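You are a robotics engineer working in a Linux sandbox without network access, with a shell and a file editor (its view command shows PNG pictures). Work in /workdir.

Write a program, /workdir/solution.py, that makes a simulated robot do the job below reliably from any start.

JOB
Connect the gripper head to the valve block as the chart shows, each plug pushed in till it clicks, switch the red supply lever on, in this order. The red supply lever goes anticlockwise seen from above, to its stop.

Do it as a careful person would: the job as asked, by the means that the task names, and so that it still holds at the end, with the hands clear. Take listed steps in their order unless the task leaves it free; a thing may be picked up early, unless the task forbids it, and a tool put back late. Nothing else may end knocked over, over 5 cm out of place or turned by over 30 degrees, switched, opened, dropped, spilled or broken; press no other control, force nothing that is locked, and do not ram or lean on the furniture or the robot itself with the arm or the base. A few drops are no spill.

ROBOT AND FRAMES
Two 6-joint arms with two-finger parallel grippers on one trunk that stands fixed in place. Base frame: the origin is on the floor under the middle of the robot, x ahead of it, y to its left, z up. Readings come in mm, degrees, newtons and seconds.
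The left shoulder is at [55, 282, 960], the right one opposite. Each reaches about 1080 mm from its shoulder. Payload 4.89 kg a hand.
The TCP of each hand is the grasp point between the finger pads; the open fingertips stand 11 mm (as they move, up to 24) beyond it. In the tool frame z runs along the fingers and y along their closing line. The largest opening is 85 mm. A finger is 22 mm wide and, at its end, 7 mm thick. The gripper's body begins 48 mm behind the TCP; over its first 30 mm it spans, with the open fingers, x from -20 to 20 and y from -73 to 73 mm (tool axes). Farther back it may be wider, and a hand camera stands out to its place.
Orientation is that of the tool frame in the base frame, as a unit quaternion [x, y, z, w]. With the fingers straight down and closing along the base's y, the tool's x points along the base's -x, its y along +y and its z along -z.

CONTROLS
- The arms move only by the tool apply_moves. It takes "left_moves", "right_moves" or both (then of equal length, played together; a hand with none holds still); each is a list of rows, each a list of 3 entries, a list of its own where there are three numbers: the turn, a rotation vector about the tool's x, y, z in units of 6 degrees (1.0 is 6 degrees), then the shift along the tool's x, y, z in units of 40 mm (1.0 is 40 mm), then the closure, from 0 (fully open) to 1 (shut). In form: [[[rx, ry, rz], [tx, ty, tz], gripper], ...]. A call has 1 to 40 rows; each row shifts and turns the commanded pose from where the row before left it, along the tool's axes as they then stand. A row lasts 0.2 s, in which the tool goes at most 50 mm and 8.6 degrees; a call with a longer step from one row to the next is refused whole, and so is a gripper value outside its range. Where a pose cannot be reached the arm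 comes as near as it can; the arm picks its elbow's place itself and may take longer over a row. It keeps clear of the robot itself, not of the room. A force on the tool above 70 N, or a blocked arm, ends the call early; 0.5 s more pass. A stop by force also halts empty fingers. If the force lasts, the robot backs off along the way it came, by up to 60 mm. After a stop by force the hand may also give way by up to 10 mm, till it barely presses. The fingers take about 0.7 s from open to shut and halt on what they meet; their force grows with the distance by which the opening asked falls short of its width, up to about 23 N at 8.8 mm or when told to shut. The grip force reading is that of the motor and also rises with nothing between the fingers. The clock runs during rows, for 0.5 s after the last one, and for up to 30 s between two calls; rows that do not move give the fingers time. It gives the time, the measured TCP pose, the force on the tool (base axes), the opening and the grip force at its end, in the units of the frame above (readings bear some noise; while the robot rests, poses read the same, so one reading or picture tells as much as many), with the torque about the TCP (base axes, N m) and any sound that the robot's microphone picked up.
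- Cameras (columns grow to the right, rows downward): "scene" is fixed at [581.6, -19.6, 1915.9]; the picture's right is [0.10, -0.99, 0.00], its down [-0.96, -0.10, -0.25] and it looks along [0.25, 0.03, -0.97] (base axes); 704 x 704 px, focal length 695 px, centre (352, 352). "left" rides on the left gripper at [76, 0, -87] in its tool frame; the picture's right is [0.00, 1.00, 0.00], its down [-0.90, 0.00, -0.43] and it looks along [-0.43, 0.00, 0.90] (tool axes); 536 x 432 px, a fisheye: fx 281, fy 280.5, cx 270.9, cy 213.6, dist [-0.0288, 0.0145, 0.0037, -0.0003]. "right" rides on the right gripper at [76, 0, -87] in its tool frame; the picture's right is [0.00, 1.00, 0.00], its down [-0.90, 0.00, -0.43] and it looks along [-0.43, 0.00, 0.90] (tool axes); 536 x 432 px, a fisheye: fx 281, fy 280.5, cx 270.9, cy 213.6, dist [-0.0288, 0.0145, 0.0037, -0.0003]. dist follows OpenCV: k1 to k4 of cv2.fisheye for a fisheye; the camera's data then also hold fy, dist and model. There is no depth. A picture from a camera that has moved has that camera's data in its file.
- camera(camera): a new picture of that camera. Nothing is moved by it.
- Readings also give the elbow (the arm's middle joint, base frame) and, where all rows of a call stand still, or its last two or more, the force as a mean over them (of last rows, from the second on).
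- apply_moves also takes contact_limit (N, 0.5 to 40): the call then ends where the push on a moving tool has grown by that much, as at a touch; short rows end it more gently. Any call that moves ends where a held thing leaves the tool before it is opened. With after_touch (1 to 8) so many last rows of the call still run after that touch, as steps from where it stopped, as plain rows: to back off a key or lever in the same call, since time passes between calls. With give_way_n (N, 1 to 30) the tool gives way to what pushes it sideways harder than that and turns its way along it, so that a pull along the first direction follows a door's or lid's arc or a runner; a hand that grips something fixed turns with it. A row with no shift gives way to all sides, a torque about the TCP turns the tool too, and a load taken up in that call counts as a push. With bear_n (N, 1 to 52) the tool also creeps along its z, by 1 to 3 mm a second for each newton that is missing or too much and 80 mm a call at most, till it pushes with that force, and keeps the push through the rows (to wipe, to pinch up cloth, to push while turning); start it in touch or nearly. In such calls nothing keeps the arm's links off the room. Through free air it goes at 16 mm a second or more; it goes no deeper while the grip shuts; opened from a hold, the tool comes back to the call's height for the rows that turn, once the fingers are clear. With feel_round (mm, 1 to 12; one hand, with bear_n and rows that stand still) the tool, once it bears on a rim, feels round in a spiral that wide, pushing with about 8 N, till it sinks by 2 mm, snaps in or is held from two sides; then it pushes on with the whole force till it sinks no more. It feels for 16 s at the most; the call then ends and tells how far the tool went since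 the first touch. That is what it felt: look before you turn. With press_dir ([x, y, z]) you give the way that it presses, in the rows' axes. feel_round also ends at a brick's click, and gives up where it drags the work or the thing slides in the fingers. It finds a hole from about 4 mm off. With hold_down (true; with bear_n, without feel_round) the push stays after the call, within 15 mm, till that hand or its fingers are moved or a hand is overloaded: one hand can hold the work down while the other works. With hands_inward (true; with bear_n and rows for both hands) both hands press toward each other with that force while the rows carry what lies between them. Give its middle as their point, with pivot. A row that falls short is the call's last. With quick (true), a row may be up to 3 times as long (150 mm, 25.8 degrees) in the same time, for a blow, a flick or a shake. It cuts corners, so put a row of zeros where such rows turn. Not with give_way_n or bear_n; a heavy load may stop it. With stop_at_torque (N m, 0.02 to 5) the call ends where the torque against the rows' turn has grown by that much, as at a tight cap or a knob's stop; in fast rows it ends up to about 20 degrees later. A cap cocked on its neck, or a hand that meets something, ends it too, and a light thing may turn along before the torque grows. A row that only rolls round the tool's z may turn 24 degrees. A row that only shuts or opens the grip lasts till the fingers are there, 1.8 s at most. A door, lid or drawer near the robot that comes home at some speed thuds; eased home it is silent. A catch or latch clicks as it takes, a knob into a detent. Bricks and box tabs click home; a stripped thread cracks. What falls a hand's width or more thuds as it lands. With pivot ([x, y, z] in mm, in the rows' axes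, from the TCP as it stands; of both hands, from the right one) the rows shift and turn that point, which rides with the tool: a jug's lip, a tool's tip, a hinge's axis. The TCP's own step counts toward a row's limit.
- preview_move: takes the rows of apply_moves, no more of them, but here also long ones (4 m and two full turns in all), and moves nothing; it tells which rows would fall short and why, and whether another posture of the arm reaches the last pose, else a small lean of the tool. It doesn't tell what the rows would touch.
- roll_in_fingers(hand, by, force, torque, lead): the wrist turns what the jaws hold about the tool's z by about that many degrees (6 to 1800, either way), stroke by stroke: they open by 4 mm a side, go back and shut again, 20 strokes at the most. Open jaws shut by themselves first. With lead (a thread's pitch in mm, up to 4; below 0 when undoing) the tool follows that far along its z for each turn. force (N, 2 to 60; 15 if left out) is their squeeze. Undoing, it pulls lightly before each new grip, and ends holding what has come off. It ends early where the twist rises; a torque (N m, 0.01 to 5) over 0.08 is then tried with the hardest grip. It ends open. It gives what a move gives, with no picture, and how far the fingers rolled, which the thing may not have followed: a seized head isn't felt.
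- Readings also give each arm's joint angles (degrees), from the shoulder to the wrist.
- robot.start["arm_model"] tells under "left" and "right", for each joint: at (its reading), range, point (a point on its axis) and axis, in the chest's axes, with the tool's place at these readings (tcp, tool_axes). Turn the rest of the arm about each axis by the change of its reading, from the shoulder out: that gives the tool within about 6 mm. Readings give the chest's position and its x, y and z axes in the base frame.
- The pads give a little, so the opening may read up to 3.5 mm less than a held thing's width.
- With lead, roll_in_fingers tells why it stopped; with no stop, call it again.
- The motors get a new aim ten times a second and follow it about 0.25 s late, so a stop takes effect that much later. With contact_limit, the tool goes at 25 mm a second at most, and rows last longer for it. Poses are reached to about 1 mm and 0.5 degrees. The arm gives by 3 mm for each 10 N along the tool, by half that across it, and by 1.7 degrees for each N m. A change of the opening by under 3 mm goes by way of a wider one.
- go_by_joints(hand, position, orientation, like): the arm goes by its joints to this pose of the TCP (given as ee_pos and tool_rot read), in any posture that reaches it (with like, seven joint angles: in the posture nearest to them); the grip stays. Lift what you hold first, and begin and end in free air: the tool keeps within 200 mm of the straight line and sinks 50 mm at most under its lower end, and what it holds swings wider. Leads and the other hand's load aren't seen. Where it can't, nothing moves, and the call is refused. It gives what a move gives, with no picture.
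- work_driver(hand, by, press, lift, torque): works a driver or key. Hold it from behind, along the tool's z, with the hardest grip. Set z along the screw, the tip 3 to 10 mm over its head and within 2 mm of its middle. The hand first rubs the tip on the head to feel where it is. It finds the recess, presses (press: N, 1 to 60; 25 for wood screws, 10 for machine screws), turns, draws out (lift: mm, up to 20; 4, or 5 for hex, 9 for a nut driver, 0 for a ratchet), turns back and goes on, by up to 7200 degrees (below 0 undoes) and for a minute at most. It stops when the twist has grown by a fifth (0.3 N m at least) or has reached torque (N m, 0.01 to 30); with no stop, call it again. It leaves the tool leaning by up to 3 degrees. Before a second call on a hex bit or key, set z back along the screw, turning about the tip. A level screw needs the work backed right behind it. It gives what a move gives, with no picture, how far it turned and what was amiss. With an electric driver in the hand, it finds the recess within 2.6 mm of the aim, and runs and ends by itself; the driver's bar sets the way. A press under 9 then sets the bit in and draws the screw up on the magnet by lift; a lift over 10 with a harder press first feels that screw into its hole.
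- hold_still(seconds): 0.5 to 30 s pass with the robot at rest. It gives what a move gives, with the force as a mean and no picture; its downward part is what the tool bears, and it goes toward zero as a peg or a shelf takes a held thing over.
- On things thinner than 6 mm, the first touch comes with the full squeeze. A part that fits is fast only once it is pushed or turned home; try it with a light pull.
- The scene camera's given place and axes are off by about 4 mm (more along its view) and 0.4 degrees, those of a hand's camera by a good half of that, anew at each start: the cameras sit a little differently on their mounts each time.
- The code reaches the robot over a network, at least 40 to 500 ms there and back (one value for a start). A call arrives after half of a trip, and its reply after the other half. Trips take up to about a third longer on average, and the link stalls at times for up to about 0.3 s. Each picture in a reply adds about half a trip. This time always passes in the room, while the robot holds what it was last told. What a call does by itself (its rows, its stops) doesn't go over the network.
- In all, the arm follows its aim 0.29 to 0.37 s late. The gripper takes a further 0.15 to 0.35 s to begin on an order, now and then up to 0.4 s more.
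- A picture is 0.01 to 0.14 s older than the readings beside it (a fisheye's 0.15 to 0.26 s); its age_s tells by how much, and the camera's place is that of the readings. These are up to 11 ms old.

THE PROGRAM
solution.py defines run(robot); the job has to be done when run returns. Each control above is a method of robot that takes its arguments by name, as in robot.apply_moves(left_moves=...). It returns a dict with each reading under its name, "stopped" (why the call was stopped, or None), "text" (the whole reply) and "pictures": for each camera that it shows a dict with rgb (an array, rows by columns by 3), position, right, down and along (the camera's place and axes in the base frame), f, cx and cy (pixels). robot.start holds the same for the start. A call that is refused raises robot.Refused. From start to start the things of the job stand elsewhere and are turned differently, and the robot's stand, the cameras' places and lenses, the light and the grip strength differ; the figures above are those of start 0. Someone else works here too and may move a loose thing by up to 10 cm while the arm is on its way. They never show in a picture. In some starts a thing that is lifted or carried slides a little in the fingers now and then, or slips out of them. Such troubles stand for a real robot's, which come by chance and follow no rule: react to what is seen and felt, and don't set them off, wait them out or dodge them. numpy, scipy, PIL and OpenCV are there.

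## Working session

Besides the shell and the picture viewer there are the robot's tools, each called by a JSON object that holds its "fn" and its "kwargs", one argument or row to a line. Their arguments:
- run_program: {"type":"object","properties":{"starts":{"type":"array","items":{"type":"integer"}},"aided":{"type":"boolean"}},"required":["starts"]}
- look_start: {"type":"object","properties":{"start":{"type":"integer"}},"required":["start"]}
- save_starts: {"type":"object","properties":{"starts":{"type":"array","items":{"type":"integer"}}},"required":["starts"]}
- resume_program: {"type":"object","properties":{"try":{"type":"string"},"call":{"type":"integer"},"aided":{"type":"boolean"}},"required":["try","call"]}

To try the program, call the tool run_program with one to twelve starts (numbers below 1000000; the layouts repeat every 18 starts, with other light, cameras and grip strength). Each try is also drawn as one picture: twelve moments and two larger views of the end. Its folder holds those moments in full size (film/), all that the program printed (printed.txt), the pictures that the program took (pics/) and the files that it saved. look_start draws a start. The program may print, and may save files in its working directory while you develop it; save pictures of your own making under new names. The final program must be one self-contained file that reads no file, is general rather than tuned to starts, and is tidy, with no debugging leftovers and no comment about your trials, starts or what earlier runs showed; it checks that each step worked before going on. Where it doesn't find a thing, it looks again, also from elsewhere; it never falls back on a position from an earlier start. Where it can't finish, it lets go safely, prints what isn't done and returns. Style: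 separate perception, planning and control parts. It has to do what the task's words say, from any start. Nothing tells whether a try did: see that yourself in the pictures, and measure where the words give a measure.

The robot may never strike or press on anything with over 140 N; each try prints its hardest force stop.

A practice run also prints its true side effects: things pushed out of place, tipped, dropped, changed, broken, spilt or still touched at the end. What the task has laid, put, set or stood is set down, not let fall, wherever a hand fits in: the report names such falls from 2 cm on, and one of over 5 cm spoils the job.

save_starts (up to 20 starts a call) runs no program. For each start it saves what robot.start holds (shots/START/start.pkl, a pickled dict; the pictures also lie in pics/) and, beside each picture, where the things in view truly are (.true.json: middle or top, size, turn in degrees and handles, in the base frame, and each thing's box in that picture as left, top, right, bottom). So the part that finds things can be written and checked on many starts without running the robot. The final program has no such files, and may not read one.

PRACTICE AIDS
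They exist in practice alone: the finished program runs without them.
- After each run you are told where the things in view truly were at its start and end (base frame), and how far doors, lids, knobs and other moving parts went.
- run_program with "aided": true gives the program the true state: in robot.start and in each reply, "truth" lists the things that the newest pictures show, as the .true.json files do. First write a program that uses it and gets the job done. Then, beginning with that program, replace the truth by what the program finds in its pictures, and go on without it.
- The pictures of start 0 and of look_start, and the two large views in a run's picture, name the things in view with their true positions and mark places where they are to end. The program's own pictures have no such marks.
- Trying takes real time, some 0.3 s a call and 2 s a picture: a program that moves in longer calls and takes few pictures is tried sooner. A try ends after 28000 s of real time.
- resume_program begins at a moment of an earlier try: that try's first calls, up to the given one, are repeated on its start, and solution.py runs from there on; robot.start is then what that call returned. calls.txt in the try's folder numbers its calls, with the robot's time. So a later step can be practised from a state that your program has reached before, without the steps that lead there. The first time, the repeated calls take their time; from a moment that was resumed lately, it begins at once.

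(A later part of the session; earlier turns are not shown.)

View /workdir/tmp/z.png

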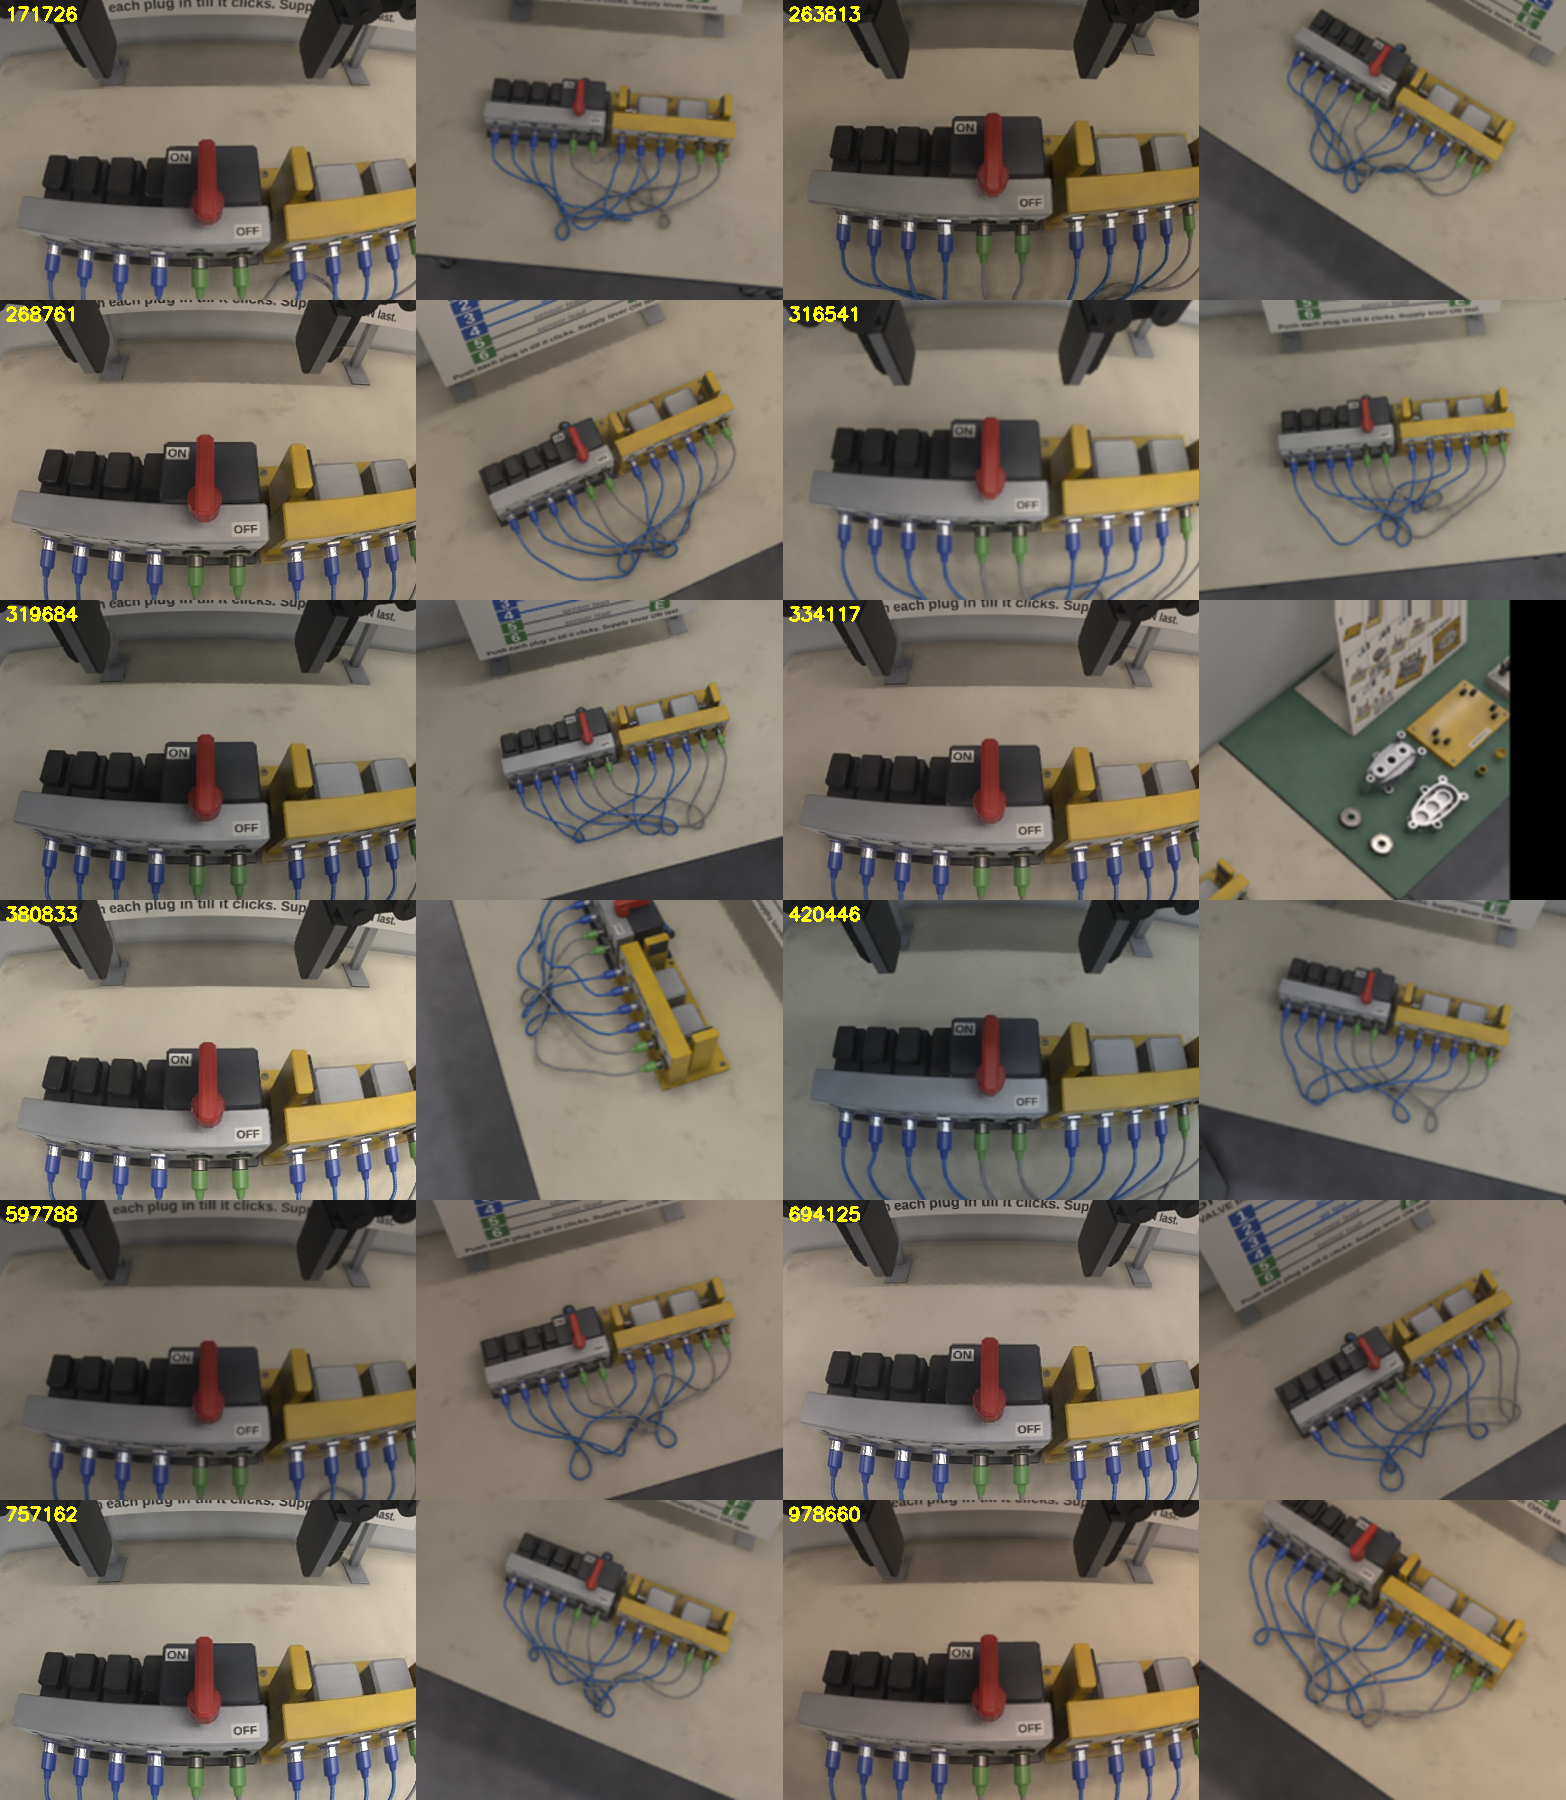

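{"fn": "run_program", "kwargs": {
  "starts": [207606,691753,779954,815901,626560,38879,366228,69445,622460,239691,970798,261581]
}}

```text
start 207606: the program ran to its end; ended at 832 s after 313 calls; force stops 0; side effects: none; picture: runs/040_start207606/film.png
truly, at the start (base frame, mm): blue air line middle [782.0, 425.0, 726.0]; air coupling middle [924.0, 367.0, 737.0], turned -119.0 degrees; air coupling middle [847.0, 373.0, 737.0], turned -119.0 degrees; blue air line middle [926.0, 233.0, 737.0]; air coupling middle [1067.0, 237.0, 737.0], turned -75.0 degrees; air coupling middle [1007.0, 189.0, 737.0], turned -75.0 degrees; blue air line middle [791.0, 215.0, 733.0]; air coupling middle [937.0, 263.0, 737.0], turned -76.0 degrees; air coupling middle [877.0, 217.0, 737.0], turned -76.0 degrees; blue air line middle [808.0, -296.0, 733.0]; air coupling middle [892.0, -281.0, 737.0], turned -93.0 degrees; air coupling middle [960.0, -315.0, 737.0], turned -93.0 degrees; grey sensor lead middle [899.0, -314.0, 733.0]; sensor plug middle [985.0, -277.0, 737.0], turned -110.0 degrees; sensor plug middle [1040.0, -330.0, 737.0], turned -110.0 degrees; grey sensor lead middle [778.0, -458.0, 733.0]
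truly, at the end (base frame, mm): blue air line middle [772.0, 15.0, 760.0]; air coupling middle [852.0, 97.0, 775.0], turned -90.0 degrees; air coupling middle [852.0, -55.0, 775.0], turned -90.0 degrees; blue air line middle [760.0, -10.0, 758.0]; air coupling middle [852.0, 131.0, 775.0], turned -90.0 degrees; air coupling middle [852.0, -157.0, 775.0], turned -90.0 degrees; blue air line middle [771.0, 25.0, 768.0]; air coupling middle [852.0, 165.0, 775.0], turned -90.0 degrees; air coupling middle [852.0, -89.0, 775.0], turned -90.0 degrees; blue air line middle [771.0, -21.0, 763.0]; air coupling middle [852.0, 63.0, 775.0], turned 90.0 degrees; air coupling middle [852.0, -123.0, 775.0], turned -90.0 degrees; grey sensor lead middle [758.0, -106.0, 750.0]; sensor plug middle [851.0, 29.0, 775.0], turned -90.0 degrees; sensor plug middle [852.0, -225.0, 775.0], turned -90.0 degrees; grey sensor lead middle [766.0, -116.0, 754.0]
The chart says: 1-B, 2-D, 3-A, 4-C, 5-F, 6-E
Port F: the plug is home.
Port 5: the plug is home.
Port E: the plug is home.
Port 6: the plug is home.
Port C: the plug is home.
Port 4: the plug is home.
Port 3: the plug is home.
Port A: the plug is home.
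Port 2: the plug is home.
Port D: the plug is home.
Port 1: the plug is home.
Port B: the plug is home.
Done: all leads are connected and the supply is on.

start 691753: the program ran to its end; ended at 998 s after 425 calls; force stops 0; side effects: none; picture: runs/040_start691753/film.png
truly, at the start (base frame, mm): blue air line middle [740.0, 452.0, 733.0]; air coupling middle [893.0, 440.0, 737.0], turned -99.0 degrees; air coupling middle [819.0, 420.0, 737.0], turned -99.0 degrees; blue air line middle [862.0, 381.0, 737.0]; air coupling middle [1005.0, 396.0, 737.0], turned 110.0 degrees; air coupling middle [942.0, 342.0, 737.0], turned 62.0 degrees; blue air line middle [854.0, 334.0, 733.0]; air coupling middle [1000.0, 285.0, 737.0], turned -115.0 degrees; air coupling middle [923.0, 285.0, 737.0], turned -110.0 degrees; blue air line middle [856.0, -218.0, 735.0]; air coupling middle [946.0, -200.0, 737.0], turned -116.0 degrees; air coupling middle [995.0, -259.0, 737.0], turned -116.0 degrees; grey sensor lead middle [709.0, -313.0, 733.0]; sensor plug middle [791.0, -291.0, 737.0], turned -88.0 degrees; sensor plug middle [862.0, -319.0, 737.0], turned -88.0 degrees; grey sensor lead middle [756.0, -408.0, 733.0]
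truly, at the end (base frame, mm): blue air line middle [705.0, 45.0, 762.0]; air coupling middle [802.0, 147.0, 775.0], turned -89.0 degrees; air coupling middle [802.0, -5.0, 775.0], turned 91.0 degrees; blue air line middle [706.0, 4.0, 759.0]; air coupling middle [802.0, 113.0, 775.0], turned 90.0 degrees; air coupling middle [802.0, -73.0, 775.0], turned -90.0 degrees; blue air line middle [712.0, 38.0, 754.0]; air coupling middle [802.0, 181.0, 775.0], turned -90.0 degrees; air coupling middle [802.0, -107.0, 775.0], turned 90.0 degrees; blue air line middle [727.0, 98.0, 763.0]; air coupling middle [802.0, 215.0, 775.0], turned -90.0 degrees; air coupling middle [802.0, -39.0, 775.0], turned -90.0 degrees; grey sensor lead middle [743.0, -58.0, 753.0]; sensor plug middle [802.0, 45.0, 774.0], turned -90.0 degrees; sensor plug middle [802.0, -141.0, 775.0], turned -90.0 degrees; grey sensor lead middle [714.0, -58.0, 755.0]
The chart says: 1-B, 2-D, 3-A, 4-C, 5-F, 6-E
Port 2: the plug is home.
Port D: the plug is home.
Port E: the plug is home.
Port 6: the plug is home.
Port F: the plug is home.
Port 5: the plug is home.
Port B: the plug is home.
Port 1: the plug is home.
Port 4: the plug is home.
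Port C: the plug is home.
Port 3: the plug is home.
Port A: the plug is home.
Done: all leads are connected and the supply is on.

start 779954: the program ran to its end; ended at 812 s after 328 calls; force stops 0; side effects: none; picture: runs/040_start779954/film.png
truly, at the start (base frame, mm): blue air line middle [798.0, 495.0, 733.0]; air coupling middle [947.0, 456.0, 737.0], turned -109.0 degrees; air coupling middle [871.0, 450.0, 737.0], turned -109.0 degrees; blue air line middle [904.0, 340.0, 733.0]; air coupling middle [1045.0, 352.0, 737.0], turned -69.0 degrees; air coupling middle [991.0, 313.0, 737.0], turned -66.0 degrees; blue air line middle [755.0, 358.0, 733.0]; air coupling middle [906.0, 333.0, 737.0], turned -104.0 degrees; air coupling middle [831.0, 320.0, 737.0], turned -104.0 degrees; blue air line middle [886.0, -209.0, 733.0]; air coupling middle [957.0, -175.0, 737.0], turned -59.0 degrees; air coupling middle [1033.0, -166.0, 737.0], turned -59.0 degrees; grey sensor lead middle [772.0, -273.0, 733.0]; sensor plug middle [849.0, -239.0, 737.0], turned -79.0 degrees; sensor plug middle [924.0, -255.0, 737.0], turned -79.0 degrees; grey sensor lead middle [873.0, -353.0, 733.0]
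truly, at the end (base frame, mm): blue air line middle [765.0, 92.0, 755.0]; air coupling middle [852.0, 231.0, 775.0], turned -90.0 degrees; air coupling middle [852.0, -57.0, 775.0], turned 89.0 degrees; blue air line middle [778.0, 80.0, 753.0]; air coupling middle [852.0, 163.0, 775.0], turned -90.0 degrees; air coupling middle [852.0, -23.0, 775.0], turned -90.0 degrees; blue air line middle [758.0, 146.0, 757.0]; air coupling middle [852.0, 45.0, 775.0], turned -90.0 degrees; air coupling middle [852.0, 197.0, 775.0], turned -90.0 degrees; blue air line middle [772.0, 147.0, 768.0]; air coupling middle [852.0, 265.0, 775.0], turned 91.0 degrees; air coupling middle [852.0, 11.0, 775.0], turned -90.0 degrees; grey sensor lead middle [748.0, -16.0, 762.0]; sensor plug middle [852.0, -91.0, 774.0], turned 98.0 degrees; sensor plug middle [852.0, 95.0, 775.0], turned -90.0 degrees; grey sensor lead middle [758.0, 0.0, 760.0]
The chart says: 1-B, 2-D, 3-A, 4-C, 5-F, 6-E
Port 2: the plug is home.
Port D: the plug is home.
Port 4: the plug is home.
Port C: the plug is home.
Port 3: the plug is home.
Port A: the plug is home.
Port 6: the plug is home.
Port E: the plug is home.
Port F: the plug is home.
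Port 5: the plug is home.
Port B: the plug is home.
Port 1: the plug is home.
Done: all leads are connected and the supply is on.

start 815901: the program ran to its end; ended at 885 s after 357 calls; force stops 0; side effects: none; picture: runs/040_start815901/film.png
truly, at the start (base frame, mm): blue air line middle [716.0, 415.0, 729.0]; air coupling middle [865.0, 377.0, 737.0], turned -111.0 degrees; air coupling middle [788.0, 372.0, 737.0], turned -111.0 degrees; blue air line middle [857.0, 230.0, 735.0]; air coupling middle [1004.0, 241.0, 737.0], turned -80.0 degrees; air coupling middle [940.0, 198.0, 737.0], turned -80.0 degrees; blue air line middle [688.0, 290.0, 733.0]; air coupling middle [822.0, 214.0, 737.0], turned -124.0 degrees; air coupling middle [746.0, 227.0, 737.0], turned -124.0 degrees; blue air line middle [870.0, -261.0, 735.0]; air coupling middle [949.0, -219.0, 737.0], turned -91.0 degrees; air coupling middle [1018.0, -251.0, 737.0], turned -91.0 degrees; grey sensor lead middle [869.0, -418.0, 736.0]; sensor plug middle [933.0, -358.0, 737.0], turned -76.0 degrees; sensor plug middle [1008.0, -372.0, 737.0], turned -76.0 degrees; grey sensor lead middle [797.0, -405.0, 733.0]
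truly, at the end (base frame, mm): blue air line middle [718.0, -27.0, 757.0]; air coupling middle [802.0, 63.0, 775.0], turned -91.0 degrees; air coupling middle [802.0, -123.0, 775.0], turned -90.0 degrees; blue air line middle [711.0, 46.0, 756.0]; air coupling middle [802.0, -55.0, 775.0], turned -90.0 degrees; air coupling middle [802.0, 97.0, 775.0], turned -90.0 degrees; blue air line middle [704.0, 28.0, 753.0]; air coupling middle [802.0, 165.0, 774.0], turned -90.0 degrees; air coupling middle [802.0, -89.0, 775.0], turned -90.0 degrees; blue air line middle [726.0, -20.0, 756.0]; air coupling middle [802.0, -157.0, 775.0], turned -90.0 degrees; air coupling middle [802.0, 131.0, 775.0], turned -89.0 degrees; grey sensor lead middle [703.0, -97.0, 750.0]; sensor plug middle [802.0, 29.0, 774.0], turned -90.0 degrees; sensor plug middle [802.0, -225.0, 775.0], turned -90.0 degrees; grey sensor lead middle [716.0, -116.0, 753.0]
The chart says: 1-B, 2-D, 3-A, 4-C, 5-F, 6-E
Port F: the plug is home.
Port 5: the plug is home.
Port E: the plug is home.
Port 6: the plug is home.
Port D: the plug is home.
Port 2: the plug is home.
Port 4: the plug is home.
Port C: the plug is home.
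Port 3: the plug is home.
Port A: the plug is home.
Port B: the plug is home.
Port 1: the plug is home.
Done: all leads are connected and the supply is on.

start 626560: the program ran to its end; ended at 1058 s after 427 calls; force stops 0; side effects: none; picture: runs/040_start626560/film.png
truly, at the start (base frame, mm): blue air line middle [340.0, 144.0, 732.0]; air coupling middle [469.0, 228.0, 737.0], turned -62.0 degrees; air coupling middle [422.0, 167.0, 737.0], turned -62.0 degrees; blue air line middle [376.0, 71.0, 733.0]; air coupling middle [509.0, 149.0, 737.0], turned -64.0 degrees; air coupling middle [459.0, 91.0, 737.0], turned -64.0 degrees; blue air line middle [673.0, 88.0, 787.0]; air coupling middle [717.0, 189.0, 737.0], turned -14.0 degrees; air coupling middle [731.0, 114.0, 737.0], turned -14.0 degrees; blue air line middle [967.0, -345.0, 733.0]; air coupling middle [991.0, -271.0, 737.0], turned -9.0 degrees; air coupling middle [1032.0, -207.0, 737.0], turned -9.0 degrees; grey sensor lead middle [962.0, -252.0, 733.0]; sensor plug middle [979.0, -169.0, 737.0], turned -24.0 degrees; sensor plug middle [1037.0, -118.0, 737.0], turned -24.0 degrees; grey sensor lead middle [955.0, -500.0, 733.0]
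truly, at the end (base frame, mm): blue air line middle [682.0, -129.0, 753.0]; air coupling middle [616.0, 23.0, 775.0], turned -44.0 degrees; air coupling middle [819.0, -180.0, 775.0], turned -46.0 degrees; blue air line middle [612.0, -99.0, 749.0]; air coupling middle [771.0, -132.0, 775.0], turned -45.0 degrees; air coupling middle [592.0, 47.0, 775.0], turned 134.0 degrees; blue air line middle [674.0, -128.0, 758.0]; air coupling middle [795.0, -156.0, 775.0], turned -45.0 degrees; air coupling middle [664.0, -25.0, 775.0], turned -45.0 degrees; blue air line middle [641.0, -137.0, 754.0]; air coupling middle [747.0, -108.0, 775.0], turned -45.0 degrees; air coupling middle [640.0, -1.0, 775.0], turned -45.0 degrees; grey sensor lead middle [729.0, -194.0, 769.0]; sensor plug middle [843.0, -204.0, 775.0], turned 135.0 degrees; sensor plug middle [712.0, -73.0, 775.0], turned 133.0 degrees; grey sensor lead middle [728.0, -195.0, 756.0]
The chart says: 1-B, 2-D, 3-A, 4-C, 5-F, 6-E
Port B: the plug is home.
Port 1: the plug is home.
Port 2: the plug is home.
Port D: the plug is home.
Port 5: the plug is home.
Port F: the plug is home.
Port 4: the plug is home.
Port C: the plug is home.
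Port 3: the plug is home.
Port A: the plug is home.
Port E: the plug is home.
Port 6: the plug is home.
Done: all leads are connected and the supply is on.

start 38879: the program ran to its end; ended at 983 s after 387 calls; force stops 0; side effects: none; picture: runs/040_start38879/film.png
truly, at the start (base frame, mm): blue air line middle [938.0, 134.0, 733.0]; air coupling middle [1087.0, 154.0, 737.0], turned -79.0 degrees; air coupling middle [1024.0, 110.0, 737.0], turned -79.0 degrees; blue air line middle [711.0, 192.0, 733.0]; air coupling middle [862.0, 222.0, 737.0], turned -83.0 degrees; air coupling middle [796.0, 183.0, 737.0], turned -83.0 degrees; blue air line middle [736.0, 8.0, 733.0]; air coupling middle [857.0, 103.0, 737.0], turned -57.0 degrees; air coupling middle [816.0, 39.0, 737.0], turned -57.0 degrees; blue air line middle [700.0, -367.0, 733.0]; air coupling middle [761.0, -308.0, 737.0], turned -59.0 degrees; air coupling middle [837.0, -299.0, 737.0], turned -59.0 degrees; grey sensor lead middle [925.0, -354.0, 735.0]; sensor plug middle [1005.0, -303.0, 737.0], turned -119.0 degrees; sensor plug middle [1051.0, -364.0, 737.0], turned -119.0 degrees; grey sensor lead middle [770.0, -523.0, 733.0]
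truly, at the end (base frame, mm): blue air line middle [780.0, -122.0, 765.0]; air coupling middle [852.0, 31.0, 775.0], turned -89.0 degrees; air coupling middle [852.0, -257.0, 775.0], turned -90.0 degrees; blue air line middle [760.0, -147.0, 757.0]; air coupling middle [852.0, -37.0, 775.0], turned -90.0 degrees; air coupling middle [852.0, -223.0, 775.0], turned 89.0 degrees; blue air line middle [743.0, -98.0, 748.0]; air coupling middle [852.0, -3.0, 775.0], turned -90.0 degrees; air coupling middle [852.0, -155.0, 775.0], turned -90.0 degrees; blue air line middle [764.0, -72.0, 760.0]; air coupling middle [852.0, -189.0, 775.0], turned -90.0 degrees; air coupling middle [852.0, 65.0, 775.0], turned -90.0 degrees; grey sensor lead middle [754.0, -219.0, 765.0]; sensor plug middle [851.0, -291.0, 774.0], turned -90.0 degrees; sensor plug middle [851.0, -105.0, 775.0], turned -90.0 degrees; grey sensor lead middle [763.0, -207.0, 760.0]
The chart says: 1-B, 2-D, 3-A, 4-C, 5-F, 6-E
Port A: the plug is home.
Port 3: the plug is home.
Port B: the plug is home.
Port 1: the plug is home.
Port 4: the plug is home.
Port C: the plug is home.
Port 5: the plug is home.
Port F: the plug is home.
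Port 2: the plug is home.
Port D: the plug is home.
Port E: the plug is home.
Port 6: the plug is home.
Done: all leads are connected and the supply is on.

start 366228: the program ran to its end; ended at 861 s after 376 calls; force stops 0; side effects: none; picture: runs/040_start366228/film.png
truly, at the start (base frame, mm): blue air line middle [668.0, 420.0, 728.0]; air coupling middle [812.0, 366.0, 737.0], turned -117.0 degrees; air coupling middle [735.0, 370.0, 737.0], turned -117.0 degrees; blue air line middle [843.0, 243.0, 733.0]; air coupling middle [996.0, 253.0, 737.0], turned -91.0 degrees; air coupling middle [926.0, 223.0, 737.0], turned -91.0 degrees; blue air line middle [680.0, 275.0, 734.0]; air coupling middle [817.0, 206.0, 737.0], turned -122.0 degrees; air coupling middle [741.0, 216.0, 737.0], turned -121.0 degrees; blue air line middle [869.0, -387.0, 733.0]; air coupling middle [934.0, -333.0, 737.0], turned -62.0 degrees; air coupling middle [1011.0, -328.0, 737.0], turned -62.0 degrees; grey sensor lead middle [912.0, -274.0, 733.0]; sensor plug middle [988.0, -221.0, 737.0], turned -115.0 degrees; sensor plug middle [1038.0, -279.0, 737.0], turned -115.0 degrees; grey sensor lead middle [686.0, -464.0, 733.0]
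truly, at the end (base frame, mm): blue air line middle [708.0, 42.0, 754.0]; air coupling middle [802.0, -55.0, 775.0], turned -90.0 degrees; air coupling middle [802.0, 97.0, 775.0], turned -90.0 degrees; blue air line middle [713.0, -13.0, 754.0]; air coupling middle [802.0, 131.0, 775.0], turned -90.0 degrees; air coupling middle [802.0, -157.0, 775.0], turned 89.0 degrees; blue air line middle [710.0, -10.0, 755.0]; air coupling middle [802.0, -123.0, 775.0], turned -90.0 degrees; air coupling middle [802.0, 63.0, 775.0], turned -90.0 degrees; blue air line middle [711.0, 29.0, 763.0]; air coupling middle [802.0, -89.0, 775.0], turned -90.0 degrees; air coupling middle [802.0, 165.0, 775.0], turned -89.0 degrees; grey sensor lead middle [714.0, -108.0, 766.0]; sensor plug middle [801.0, -191.0, 774.0], turned -90.0 degrees; sensor plug middle [802.0, -5.0, 774.0], turned -91.0 degrees; grey sensor lead middle [707.0, -85.0, 753.0]
The chart says: 1-B, 2-D, 3-A, 4-C, 5-F, 6-E
Port 2: the plug is home.
Port D: the plug is home.
Port 4: the plug is home.
Port C: the plug is home.
Port 3: the plug is home.
Port A: the plug is home.
Port B: the plug is home.
Port 1: the plug is home.
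Port 5: the plug is home.
Port F: the plug is home.
Port E: the plug is home.
Port 6: the plug is home.
Done: all leads are connected and the supply is on.

start 69445: the program ran to its end; ended at 952 s after 355 calls; force stops 0; side effects: none; picture: runs/040_start69445/film.png
truly, at the start (base frame, mm): blue air line middle [806.0, 286.0, 733.0]; air coupling middle [960.0, 275.0, 737.0], turned -99.0 degrees; air coupling middle [886.0, 255.0, 737.0], turned -99.0 degrees; blue air line middle [940.0, 140.0, 733.0]; air coupling middle [1065.0, 222.0, 737.0], turned -53.0 degrees; air coupling middle [1028.0, 155.0, 737.0], turned -53.0 degrees; blue air line middle [680.0, 116.0, 732.0]; air coupling middle [833.0, 109.0, 737.0], turned -97.0 degrees; air coupling middle [760.0, 87.0, 737.0], turned -97.0 degrees; blue air line middle [890.0, -405.0, 734.0]; air coupling middle [977.0, -392.0, 737.0], turned -89.0 degrees; air coupling middle [1039.0, -407.0, 737.0], turned -84.0 degrees; grey sensor lead middle [907.0, -431.0, 739.0]; sensor plug middle [977.0, -465.0, 737.0], turned 75.0 degrees; sensor plug middle [1046.0, -499.0, 738.0], turned 59.0 degrees; grey sensor lead middle [785.0, -559.0, 733.0]
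truly, at the end (base frame, mm): blue air line middle [756.0, -147.0, 766.0]; air coupling middle [852.0, -37.0, 775.0], turned -90.0 degrees; air coupling middle [852.0, -223.0, 775.0], turned 89.0 degrees; blue air line middle [754.0, -104.0, 760.0]; air coupling middle [852.0, -3.0, 775.0], turned -89.0 degrees; air coupling middle [852.0, -155.0, 775.0], turned 90.0 degrees; blue air line middle [766.0, -112.0, 754.0]; air coupling middle [852.0, -257.0, 775.0], turned -90.0 degrees; air coupling middle [852.0, 31.0, 775.0], turned -90.0 degrees; blue air line middle [773.0, -55.0, 761.0]; air coupling middle [852.0, 65.0, 775.0], turned -92.0 degrees; air coupling middle [852.0, -189.0, 775.0], turned 90.0 degrees; grey sensor lead middle [752.0, -203.0, 756.0]; sensor plug middle [852.0, -105.0, 775.0], turned 91.0 degrees; sensor plug middle [852.0, -291.0, 775.0], turned 90.0 degrees; grey sensor lead middle [770.0, -201.0, 753.0]
The chart says: 1-B, 2-D, 3-A, 4-C, 5-F, 6-E
Port 2: the plug is home.
Port D: the plug is home.
Port 5: the plug is home.
Port F: the plug is home.
Port E: the plug is home.
Port 6: the plug is home.
Port B: the plug is home.
Port 1: the plug is home.
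Port 4: the plug is home.
Port C: the plug is home.
Port 3: the plug is home.
Port A: the plug is home.
Done: all leads are connected and the supply is on.

start 622460: the program ran to its end; ended at 1060 s after 425 calls; force stops 0; side effects: none; picture: runs/040_start622460/film.png
truly, at the start (base frame, mm): blue air line middle [356.0, 141.0, 733.0]; air coupling middle [478.0, 234.0, 737.0], turned -57.0 degrees; air coupling middle [436.0, 170.0, 737.0], turned -57.0 degrees; blue air line middle [530.0, 184.0, 733.0]; air coupling middle [629.0, 302.0, 737.0], turned -45.0 degrees; air coupling middle [602.0, 231.0, 737.0], turned -45.0 degrees; blue air line middle [620.0, 136.0, 734.0]; air coupling middle [718.0, 229.0, 737.0], turned -30.0 degrees; air coupling middle [710.0, 153.0, 737.0], turned -30.0 degrees; blue air line middle [983.0, -242.0, 733.0]; air coupling middle [1003.0, -160.0, 737.0], turned -26.0 degrees; air coupling middle [1062.0, -110.0, 737.0], turned -26.0 degrees; grey sensor lead middle [889.0, -421.0, 733.0]; sensor plug middle [928.0, -345.0, 737.0], turned -40.0 degrees; sensor plug middle [996.0, -311.0, 737.0], turned -39.0 degrees; grey sensor lead middle [993.0, -441.0, 733.0]
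truly, at the end (base frame, mm): blue air line middle [671.0, -133.0, 749.0]; air coupling middle [616.0, 23.0, 775.0], turned -45.0 degrees; air coupling middle [819.0, -181.0, 775.0], turned -40.0 degrees; blue air line middle [611.0, -100.0, 749.0]; air coupling middle [771.0, -133.0, 775.0], turned -45.0 degrees; air coupling middle [592.0, 47.0, 775.0], turned 135.0 degrees; blue air line middle [652.0, -139.0, 757.0]; air coupling middle [795.0, -157.0, 775.0], turned -45.0 degrees; air coupling middle [664.0, -25.0, 775.0], turned -44.0 degrees; blue air line middle [609.0, -115.0, 763.0]; air coupling middle [640.0, -1.0, 775.0], turned -45.0 degrees; air coupling middle [747.0, -108.0, 775.0], turned 135.0 degrees; grey sensor lead middle [728.0, -216.0, 756.0]; sensor plug middle [843.0, -205.0, 775.0], turned -45.0 degrees; sensor plug middle [712.0, -73.0, 775.0], turned -45.0 degrees; grey sensor lead middle [723.0, -188.0, 760.0]
The chart says: 1-B, 2-D, 3-A, 4-C, 5-F, 6-E
Port B: the plug is home.
Trouble: the plug has slipped out of the fingers
Port 1: the plug is home.
Port 2: the plug is home.
Trouble: the plug has slipped out of the fingers
Port D: the plug is home.
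Port 5: the plug is home.
Port F: the plug is home.
Port 6: the plug is home.
Port E: the plug is home.
Port 4: the plug is home.
Port C: the plug is home.
Port A: the plug is home.
Port 3: the plug is home.
Done: all leads are connected and the supply is on.

start 239691: the program ran to its end; ended at 824 s after 317 calls; force stops 0; side effects: none; picture: runs/040_start239691/film.png
truly, at the start (base frame, mm): blue air line middle [781.0, 386.0, 733.0]; air coupling middle [935.0, 388.0, 737.0], turned -94.0 degrees; air coupling middle [863.0, 362.0, 737.0], turned -94.0 degrees; blue air line middle [925.0, 373.0, 734.0]; air coupling middle [1047.0, 290.0, 737.0], turned -118.0 degrees; air coupling middle [970.0, 296.0, 737.0], turned -118.0 degrees; blue air line middle [778.0, 256.0, 733.0]; air coupling middle [930.0, 229.0, 737.0], turned -105.0 degrees; air coupling middle [854.0, 217.0, 737.0], turned -105.0 degrees; blue air line middle [856.0, -322.0, 733.0]; air coupling middle [935.0, -291.0, 737.0], turned -81.0 degrees; air coupling middle [1009.0, -310.0, 737.0], turned -81.0 degrees; grey sensor lead middle [838.0, -406.0, 733.0]; sensor plug middle [911.0, -382.0, 737.0], turned -61.0 degrees; sensor plug middle [987.0, -375.0, 737.0], turned -61.0 degrees; grey sensor lead middle [772.0, -449.0, 733.0]
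truly, at the end (base frame, mm): blue air line middle [708.0, 42.0, 756.0]; air coupling middle [802.0, -89.0, 775.0], turned -90.0 degrees; air coupling middle [802.0, 165.0, 775.0], turned 90.0 degrees; blue air line middle [720.0, -4.0, 756.0]; air coupling middle [802.0, -157.0, 775.0], turned -90.0 degrees; air coupling middle [802.0, 131.0, 775.0], turned -90.0 degrees; blue air line middle [706.0, -4.0, 761.0]; air coupling middle [802.0, 97.0, 775.0], turned -90.0 degrees; air coupling middle [802.0, -55.0, 775.0], turned -93.0 degrees; blue air line middle [711.0, -13.0, 759.0]; air coupling middle [802.0, 63.0, 775.0], turned 90.0 degrees; air coupling middle [802.0, -123.0, 775.0], turned -90.0 degrees; grey sensor lead middle [709.0, -107.0, 749.0]; sensor plug middle [802.0, -225.0, 774.0], turned 90.0 degrees; sensor plug middle [802.0, 29.0, 775.0], turned -90.0 degrees; grey sensor lead middle [714.0, -112.0, 757.0]
The chart says: 1-B, 2-D, 3-A, 4-C, 5-F, 6-E
Port 2: the plug is home.
Port D: the plug is home.
Port B: the plug is home.
Port 1: the plug is home.
Port 5: the plug is home.
Port F: the plug is home.
Port E: the plug is home.
Port 6: the plug is home.
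Port C: the plug is home.
Port 4: the plug is home.
Port 3: the plug is home.
Port A: the plug is home.
Done: all leads are connected and the supply is on.

start 970798: the program ran to its end; ended at 1208 s after 476 calls; force stops 0; side effects: none; picture: runs/040_start970798/film.png
truly, at the start (base frame, mm): blue air line middle [674.0, 371.0, 733.0]; air coupling middle [828.0, 376.0, 737.0], turned -93.0 degrees; air coupling middle [756.0, 348.0, 737.0], turned -93.0 degrees; blue air line middle [706.0, 283.0, 733.0]; air coupling middle [852.0, 330.0, 737.0], turned -77.0 degrees; air coupling middle [791.0, 284.0, 737.0], turned -77.0 degrees; blue air line middle [825.0, 352.0, 735.0]; air coupling middle [948.0, 272.0, 737.0], turned -116.0 degrees; air coupling middle [871.0, 275.0, 737.0], turned -116.0 degrees; blue air line middle [733.0, -331.0, 733.0]; air coupling middle [814.0, -304.0, 737.0], turned -84.0 degrees; air coupling middle [887.0, -328.0, 737.0], turned -84.0 degrees; grey sensor lead middle [831.0, -270.0, 735.0]; sensor plug middle [909.0, -270.0, 737.0], turned -92.0 degrees; sensor plug middle [978.0, -305.0, 737.0], turned -92.0 degrees; grey sensor lead middle [847.0, -377.0, 733.0]
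truly, at the end (base frame, mm): blue air line middle [699.0, -49.0, 765.0]; air coupling middle [802.0, 63.0, 775.0], turned 96.0 degrees; air coupling middle [802.0, -123.0, 775.0], turned 90.0 degrees; blue air line middle [704.0, -3.0, 758.0]; air coupling middle [802.0, 97.0, 775.0], turned -90.0 degrees; air coupling middle [802.0, -55.0, 775.0], turned 88.0 degrees; blue air line middle [724.0, 37.0, 757.0]; air coupling middle [802.0, -89.0, 775.0], turned -90.0 degrees; air coupling middle [802.0, 165.0, 775.0], turned -90.0 degrees; blue air line middle [734.0, -8.0, 760.0]; air coupling middle [802.0, 131.0, 775.0], turned 92.0 degrees; air coupling middle [802.0, -157.0, 775.0], turned -91.0 degrees; grey sensor lead middle [712.0, -86.0, 748.0]; sensor plug middle [802.0, 29.0, 774.0], turned 89.0 degrees; sensor plug middle [802.0, -225.0, 774.0], turned -90.0 degrees; grey sensor lead middle [711.0, -115.0, 755.0]
The chart says: 1-B, 2-D, 3-A, 4-C, 5-F, 6-E
Port F: the plug is home.
Port 5: the plug is home.
Port 6: the plug is home.
Trouble: the right arm's move ended early: stopped in row 8 (right hand): the held thing left the tool; the commanded pose is now the measured one
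Port E: the plug is home.
Port D: the plug is home.
Port 2: the plug is home.
Port B: the plug is home.
Port 1: the plug is home.
Port 4: the plug is home.
Trouble: the plug has slipped out of the fingers
Trouble: the plug has slipped out of the fingers
Trouble: the plug has slid too far in the fingers
Port C: the plug is home.
Port 4: the plug is home.
Port 3: the plug is home.
Port A: the plug is home.
Done: all leads are connected and the supply is on.

start 261581: the program ran to its end; ended at 889 s after 368 calls; force stops 0; side effects: none; picture: runs/040_start261581/film.png
truly, at the start (base frame, mm): blue air line middle [882.0, 161.0, 735.0]; air coupling middle [1004.0, 171.0, 737.0], turned -59.0 degrees; air coupling middle [960.0, 108.0, 737.0], turned -59.0 degrees; blue air line middle [850.0, 234.0, 733.0]; air coupling middle [1004.0, 244.0, 737.0], turned -91.0 degrees; air coupling middle [933.0, 214.0, 737.0], turned -91.0 degrees; blue air line middle [702.0, 168.0, 733.0]; air coupling middle [852.0, 201.0, 737.0], turned -82.0 degrees; air coupling middle [787.0, 160.0, 737.0], turned -82.0 degrees; blue air line middle [859.0, -410.0, 733.0]; air coupling middle [942.0, -393.0, 737.0], turned -91.0 degrees; air coupling middle [1012.0, -424.0, 737.0], turned -91.0 degrees; grey sensor lead middle [785.0, -483.0, 733.0]; sensor plug middle [871.0, -461.0, 737.0], turned -86.0 degrees; sensor plug middle [936.0, -487.0, 737.0], turned -88.0 degrees; grey sensor lead middle [742.0, -549.0, 742.0]
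truly, at the end (base frame, mm): blue air line middle [722.0, -119.0, 760.0]; air coupling middle [802.0, -37.0, 775.0], turned -90.0 degrees; air coupling middle [802.0, -223.0, 775.0], turned -90.0 degrees; blue air line middle [707.0, -62.0, 764.0]; air coupling middle [802.0, 65.0, 775.0], turned -90.0 degrees; air coupling middle [802.0, -189.0, 775.0], turned 90.0 degrees; blue air line middle [707.0, -107.0, 763.0]; air coupling middle [802.0, -3.0, 775.0], turned -90.0 degrees; air coupling middle [802.0, -155.0, 775.0], turned -90.0 degrees; blue air line middle [738.0, -105.0, 759.0]; air coupling middle [802.0, 31.0, 775.0], turned 91.0 degrees; air coupling middle [802.0, -257.0, 775.0], turned -90.0 degrees; grey sensor lead middle [725.0, -185.0, 748.0]; sensor plug middle [802.0, -325.0, 774.0], turned -90.0 degrees; sensor plug middle [802.0, -71.0, 774.0], turned -90.0 degrees; grey sensor lead middle [725.0, -179.0, 756.0]
The chart says: 1-B, 2-D, 3-A, 4-C, 5-F, 6-E
Port 1: the plug is home.
Port B: the plug is home.
Port 5: the plug is home.
Port F: the plug is home.
Port E: the plug is home.
Port 6: the plug is home.
Port D: the plug is home.
Port 2: the plug is home.
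Port 4: the plug is home.
Port C: the plug is home.
Port 3: the plug is home.
Port A: the plug is home.
Done: all leads are connected and the supply is on.
```

View /workdir/runs/039_start334117/film.png

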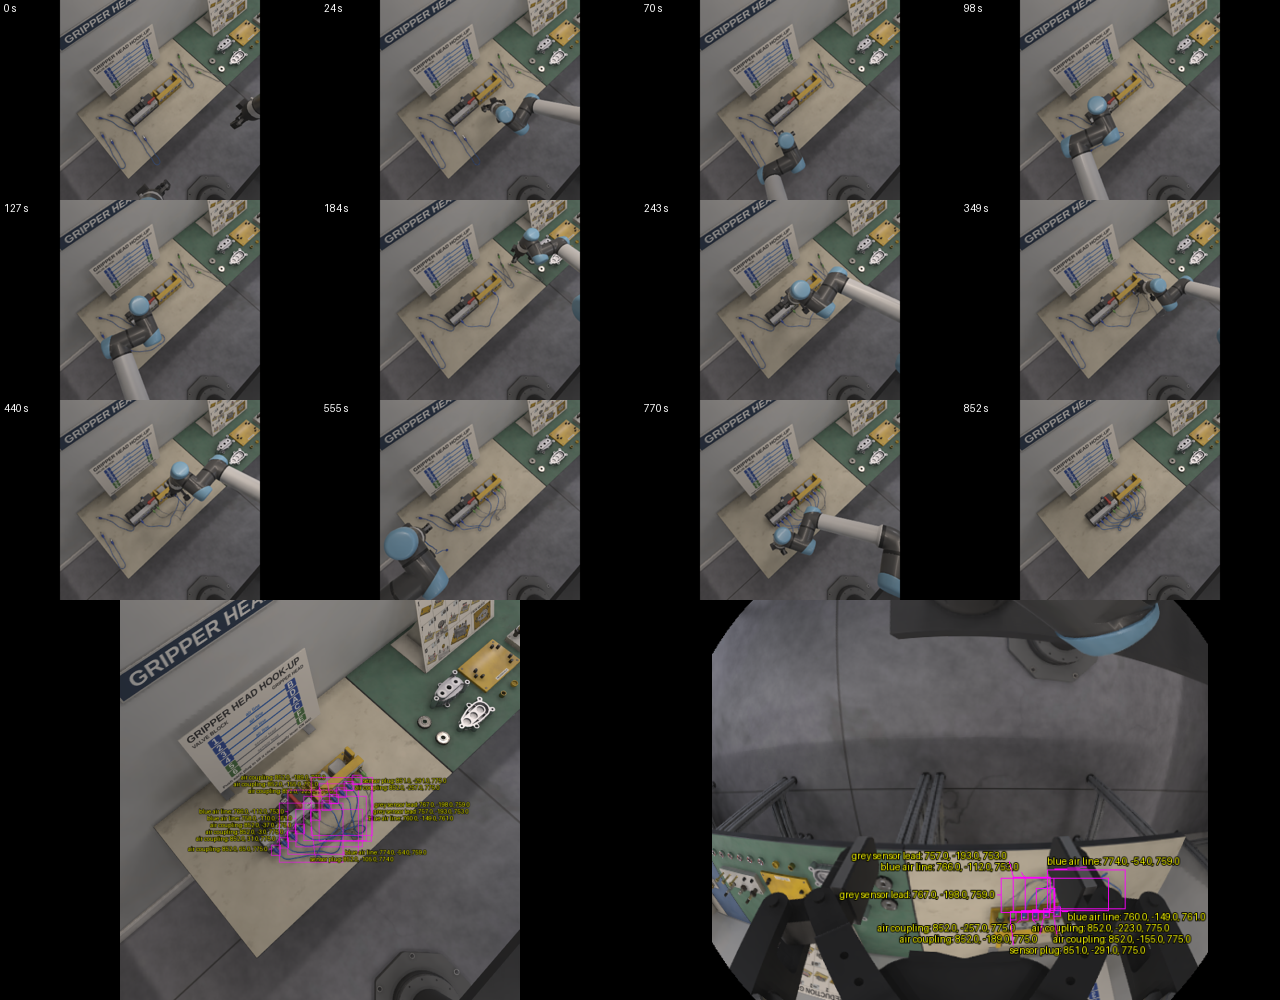

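```bash
cd /workdir && md5sum solution.py runs/039_start334117/solution.py runs/040_start261581/solution.py && cat > tmp/endpics.py <<'E'
import cv2,numpy as np,glob,sys
ims=[]
for d in [d for pat in sys.argv[1:] for d in sorted(glob.glob(f'/workdir/runs/{pat}'))]:
    p=sorted(glob.glob(d+'/pics/*.png'),key=lambda f:int(f.split('/')[-1].split('_')[0]))[-1]
    a=cv2.imread(p)[::-1,::-1][150:410,60:500]
    f=cv2.imread(sorted(glob.glob(d+'/film/*.png'))[-1])
    g=f.astype(float)+1; red=(g[...,2]/g[...,1]>1.9)&(g[...,2]/g[...,0]>1.9)&(g[...,2]>60)
    n,lab,st,c=cv2.connectedComponentsWithStats(red.astype(np.uint8)); k=1+np.argmax(st[1:,4])
    b=cv2.getRectSubPix(f,(230,190),(float(c[k][0]+12),float(c[k][1]+20)))
    b=cv2.resize(b,(315,260),interpolation=cv2.INTER_CUBIC)
    im=np.ascontiguousarray(np.hstack([a,b])); cv2.putText(im,d.split('start')[-1],(5,20),0,0.6,(0,255,255),2); ims.append(im)
if len(ims)%2: ims.append(np.zeros_like(ims[0]))
cv2.imwrite('/workdir/tmp/z.png',np.vstack([np.hstack(ims[i:i+2]) for i in range(0,len(ims),2)]))
E
python3 tmp/endpics.py '040_start*' 039_start334117 039_start380833
echo; cat runs/039_start*/printed.txt runs/040_start*/printed.txt | grep -E 'Trouble|Done|Not done' | sed -E 's/stopped in row [0-9]+ \((left|right) hand\)//; s/the (left|right) arm/the arm/' | sort | uniq -c | sort -rn | cut -c1-130
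echo; grep -l -E 'slipped out|left the tool' runs/039_start*/printed.txt runs/040_start*/printed.txt | wc -l; grep -l Trouble runs/039_start*/printed.txt runs/040_start*/printed.txt | wc -l
python3 tmp/lint.py solution.py x; grep -n -E 'DBG|[^.]log\(|open\(|pickle|truth' solution.py
```

```text
d430b1c55f97370d76c216ed18bf74e4  solution.py
d430b1c55f97370d76c216ed18bf74e4  runs/039_start334117/solution.py
d430b1c55f97370d76c216ed18bf74e4  runs/040_start261581/solution.py

     24 Done: all leads are connected and the supply is on.
      5 Trouble: the plug has slipped out of the fingers
      5 Trouble: the plug has slid too far in the fingers
      4 Trouble: the plug doesn't lie as it seemed to
      2 Trouble: the lead's far plug doesn't come to lie where it can be taken
      2 Trouble: the fingers missed the cable
      2 Trouble: the arm's move ended early: : the held thing left the tool; the commanded pose is now the measured one

4
7
undefined []
1921 lines; 0 over 120; 120 max
```

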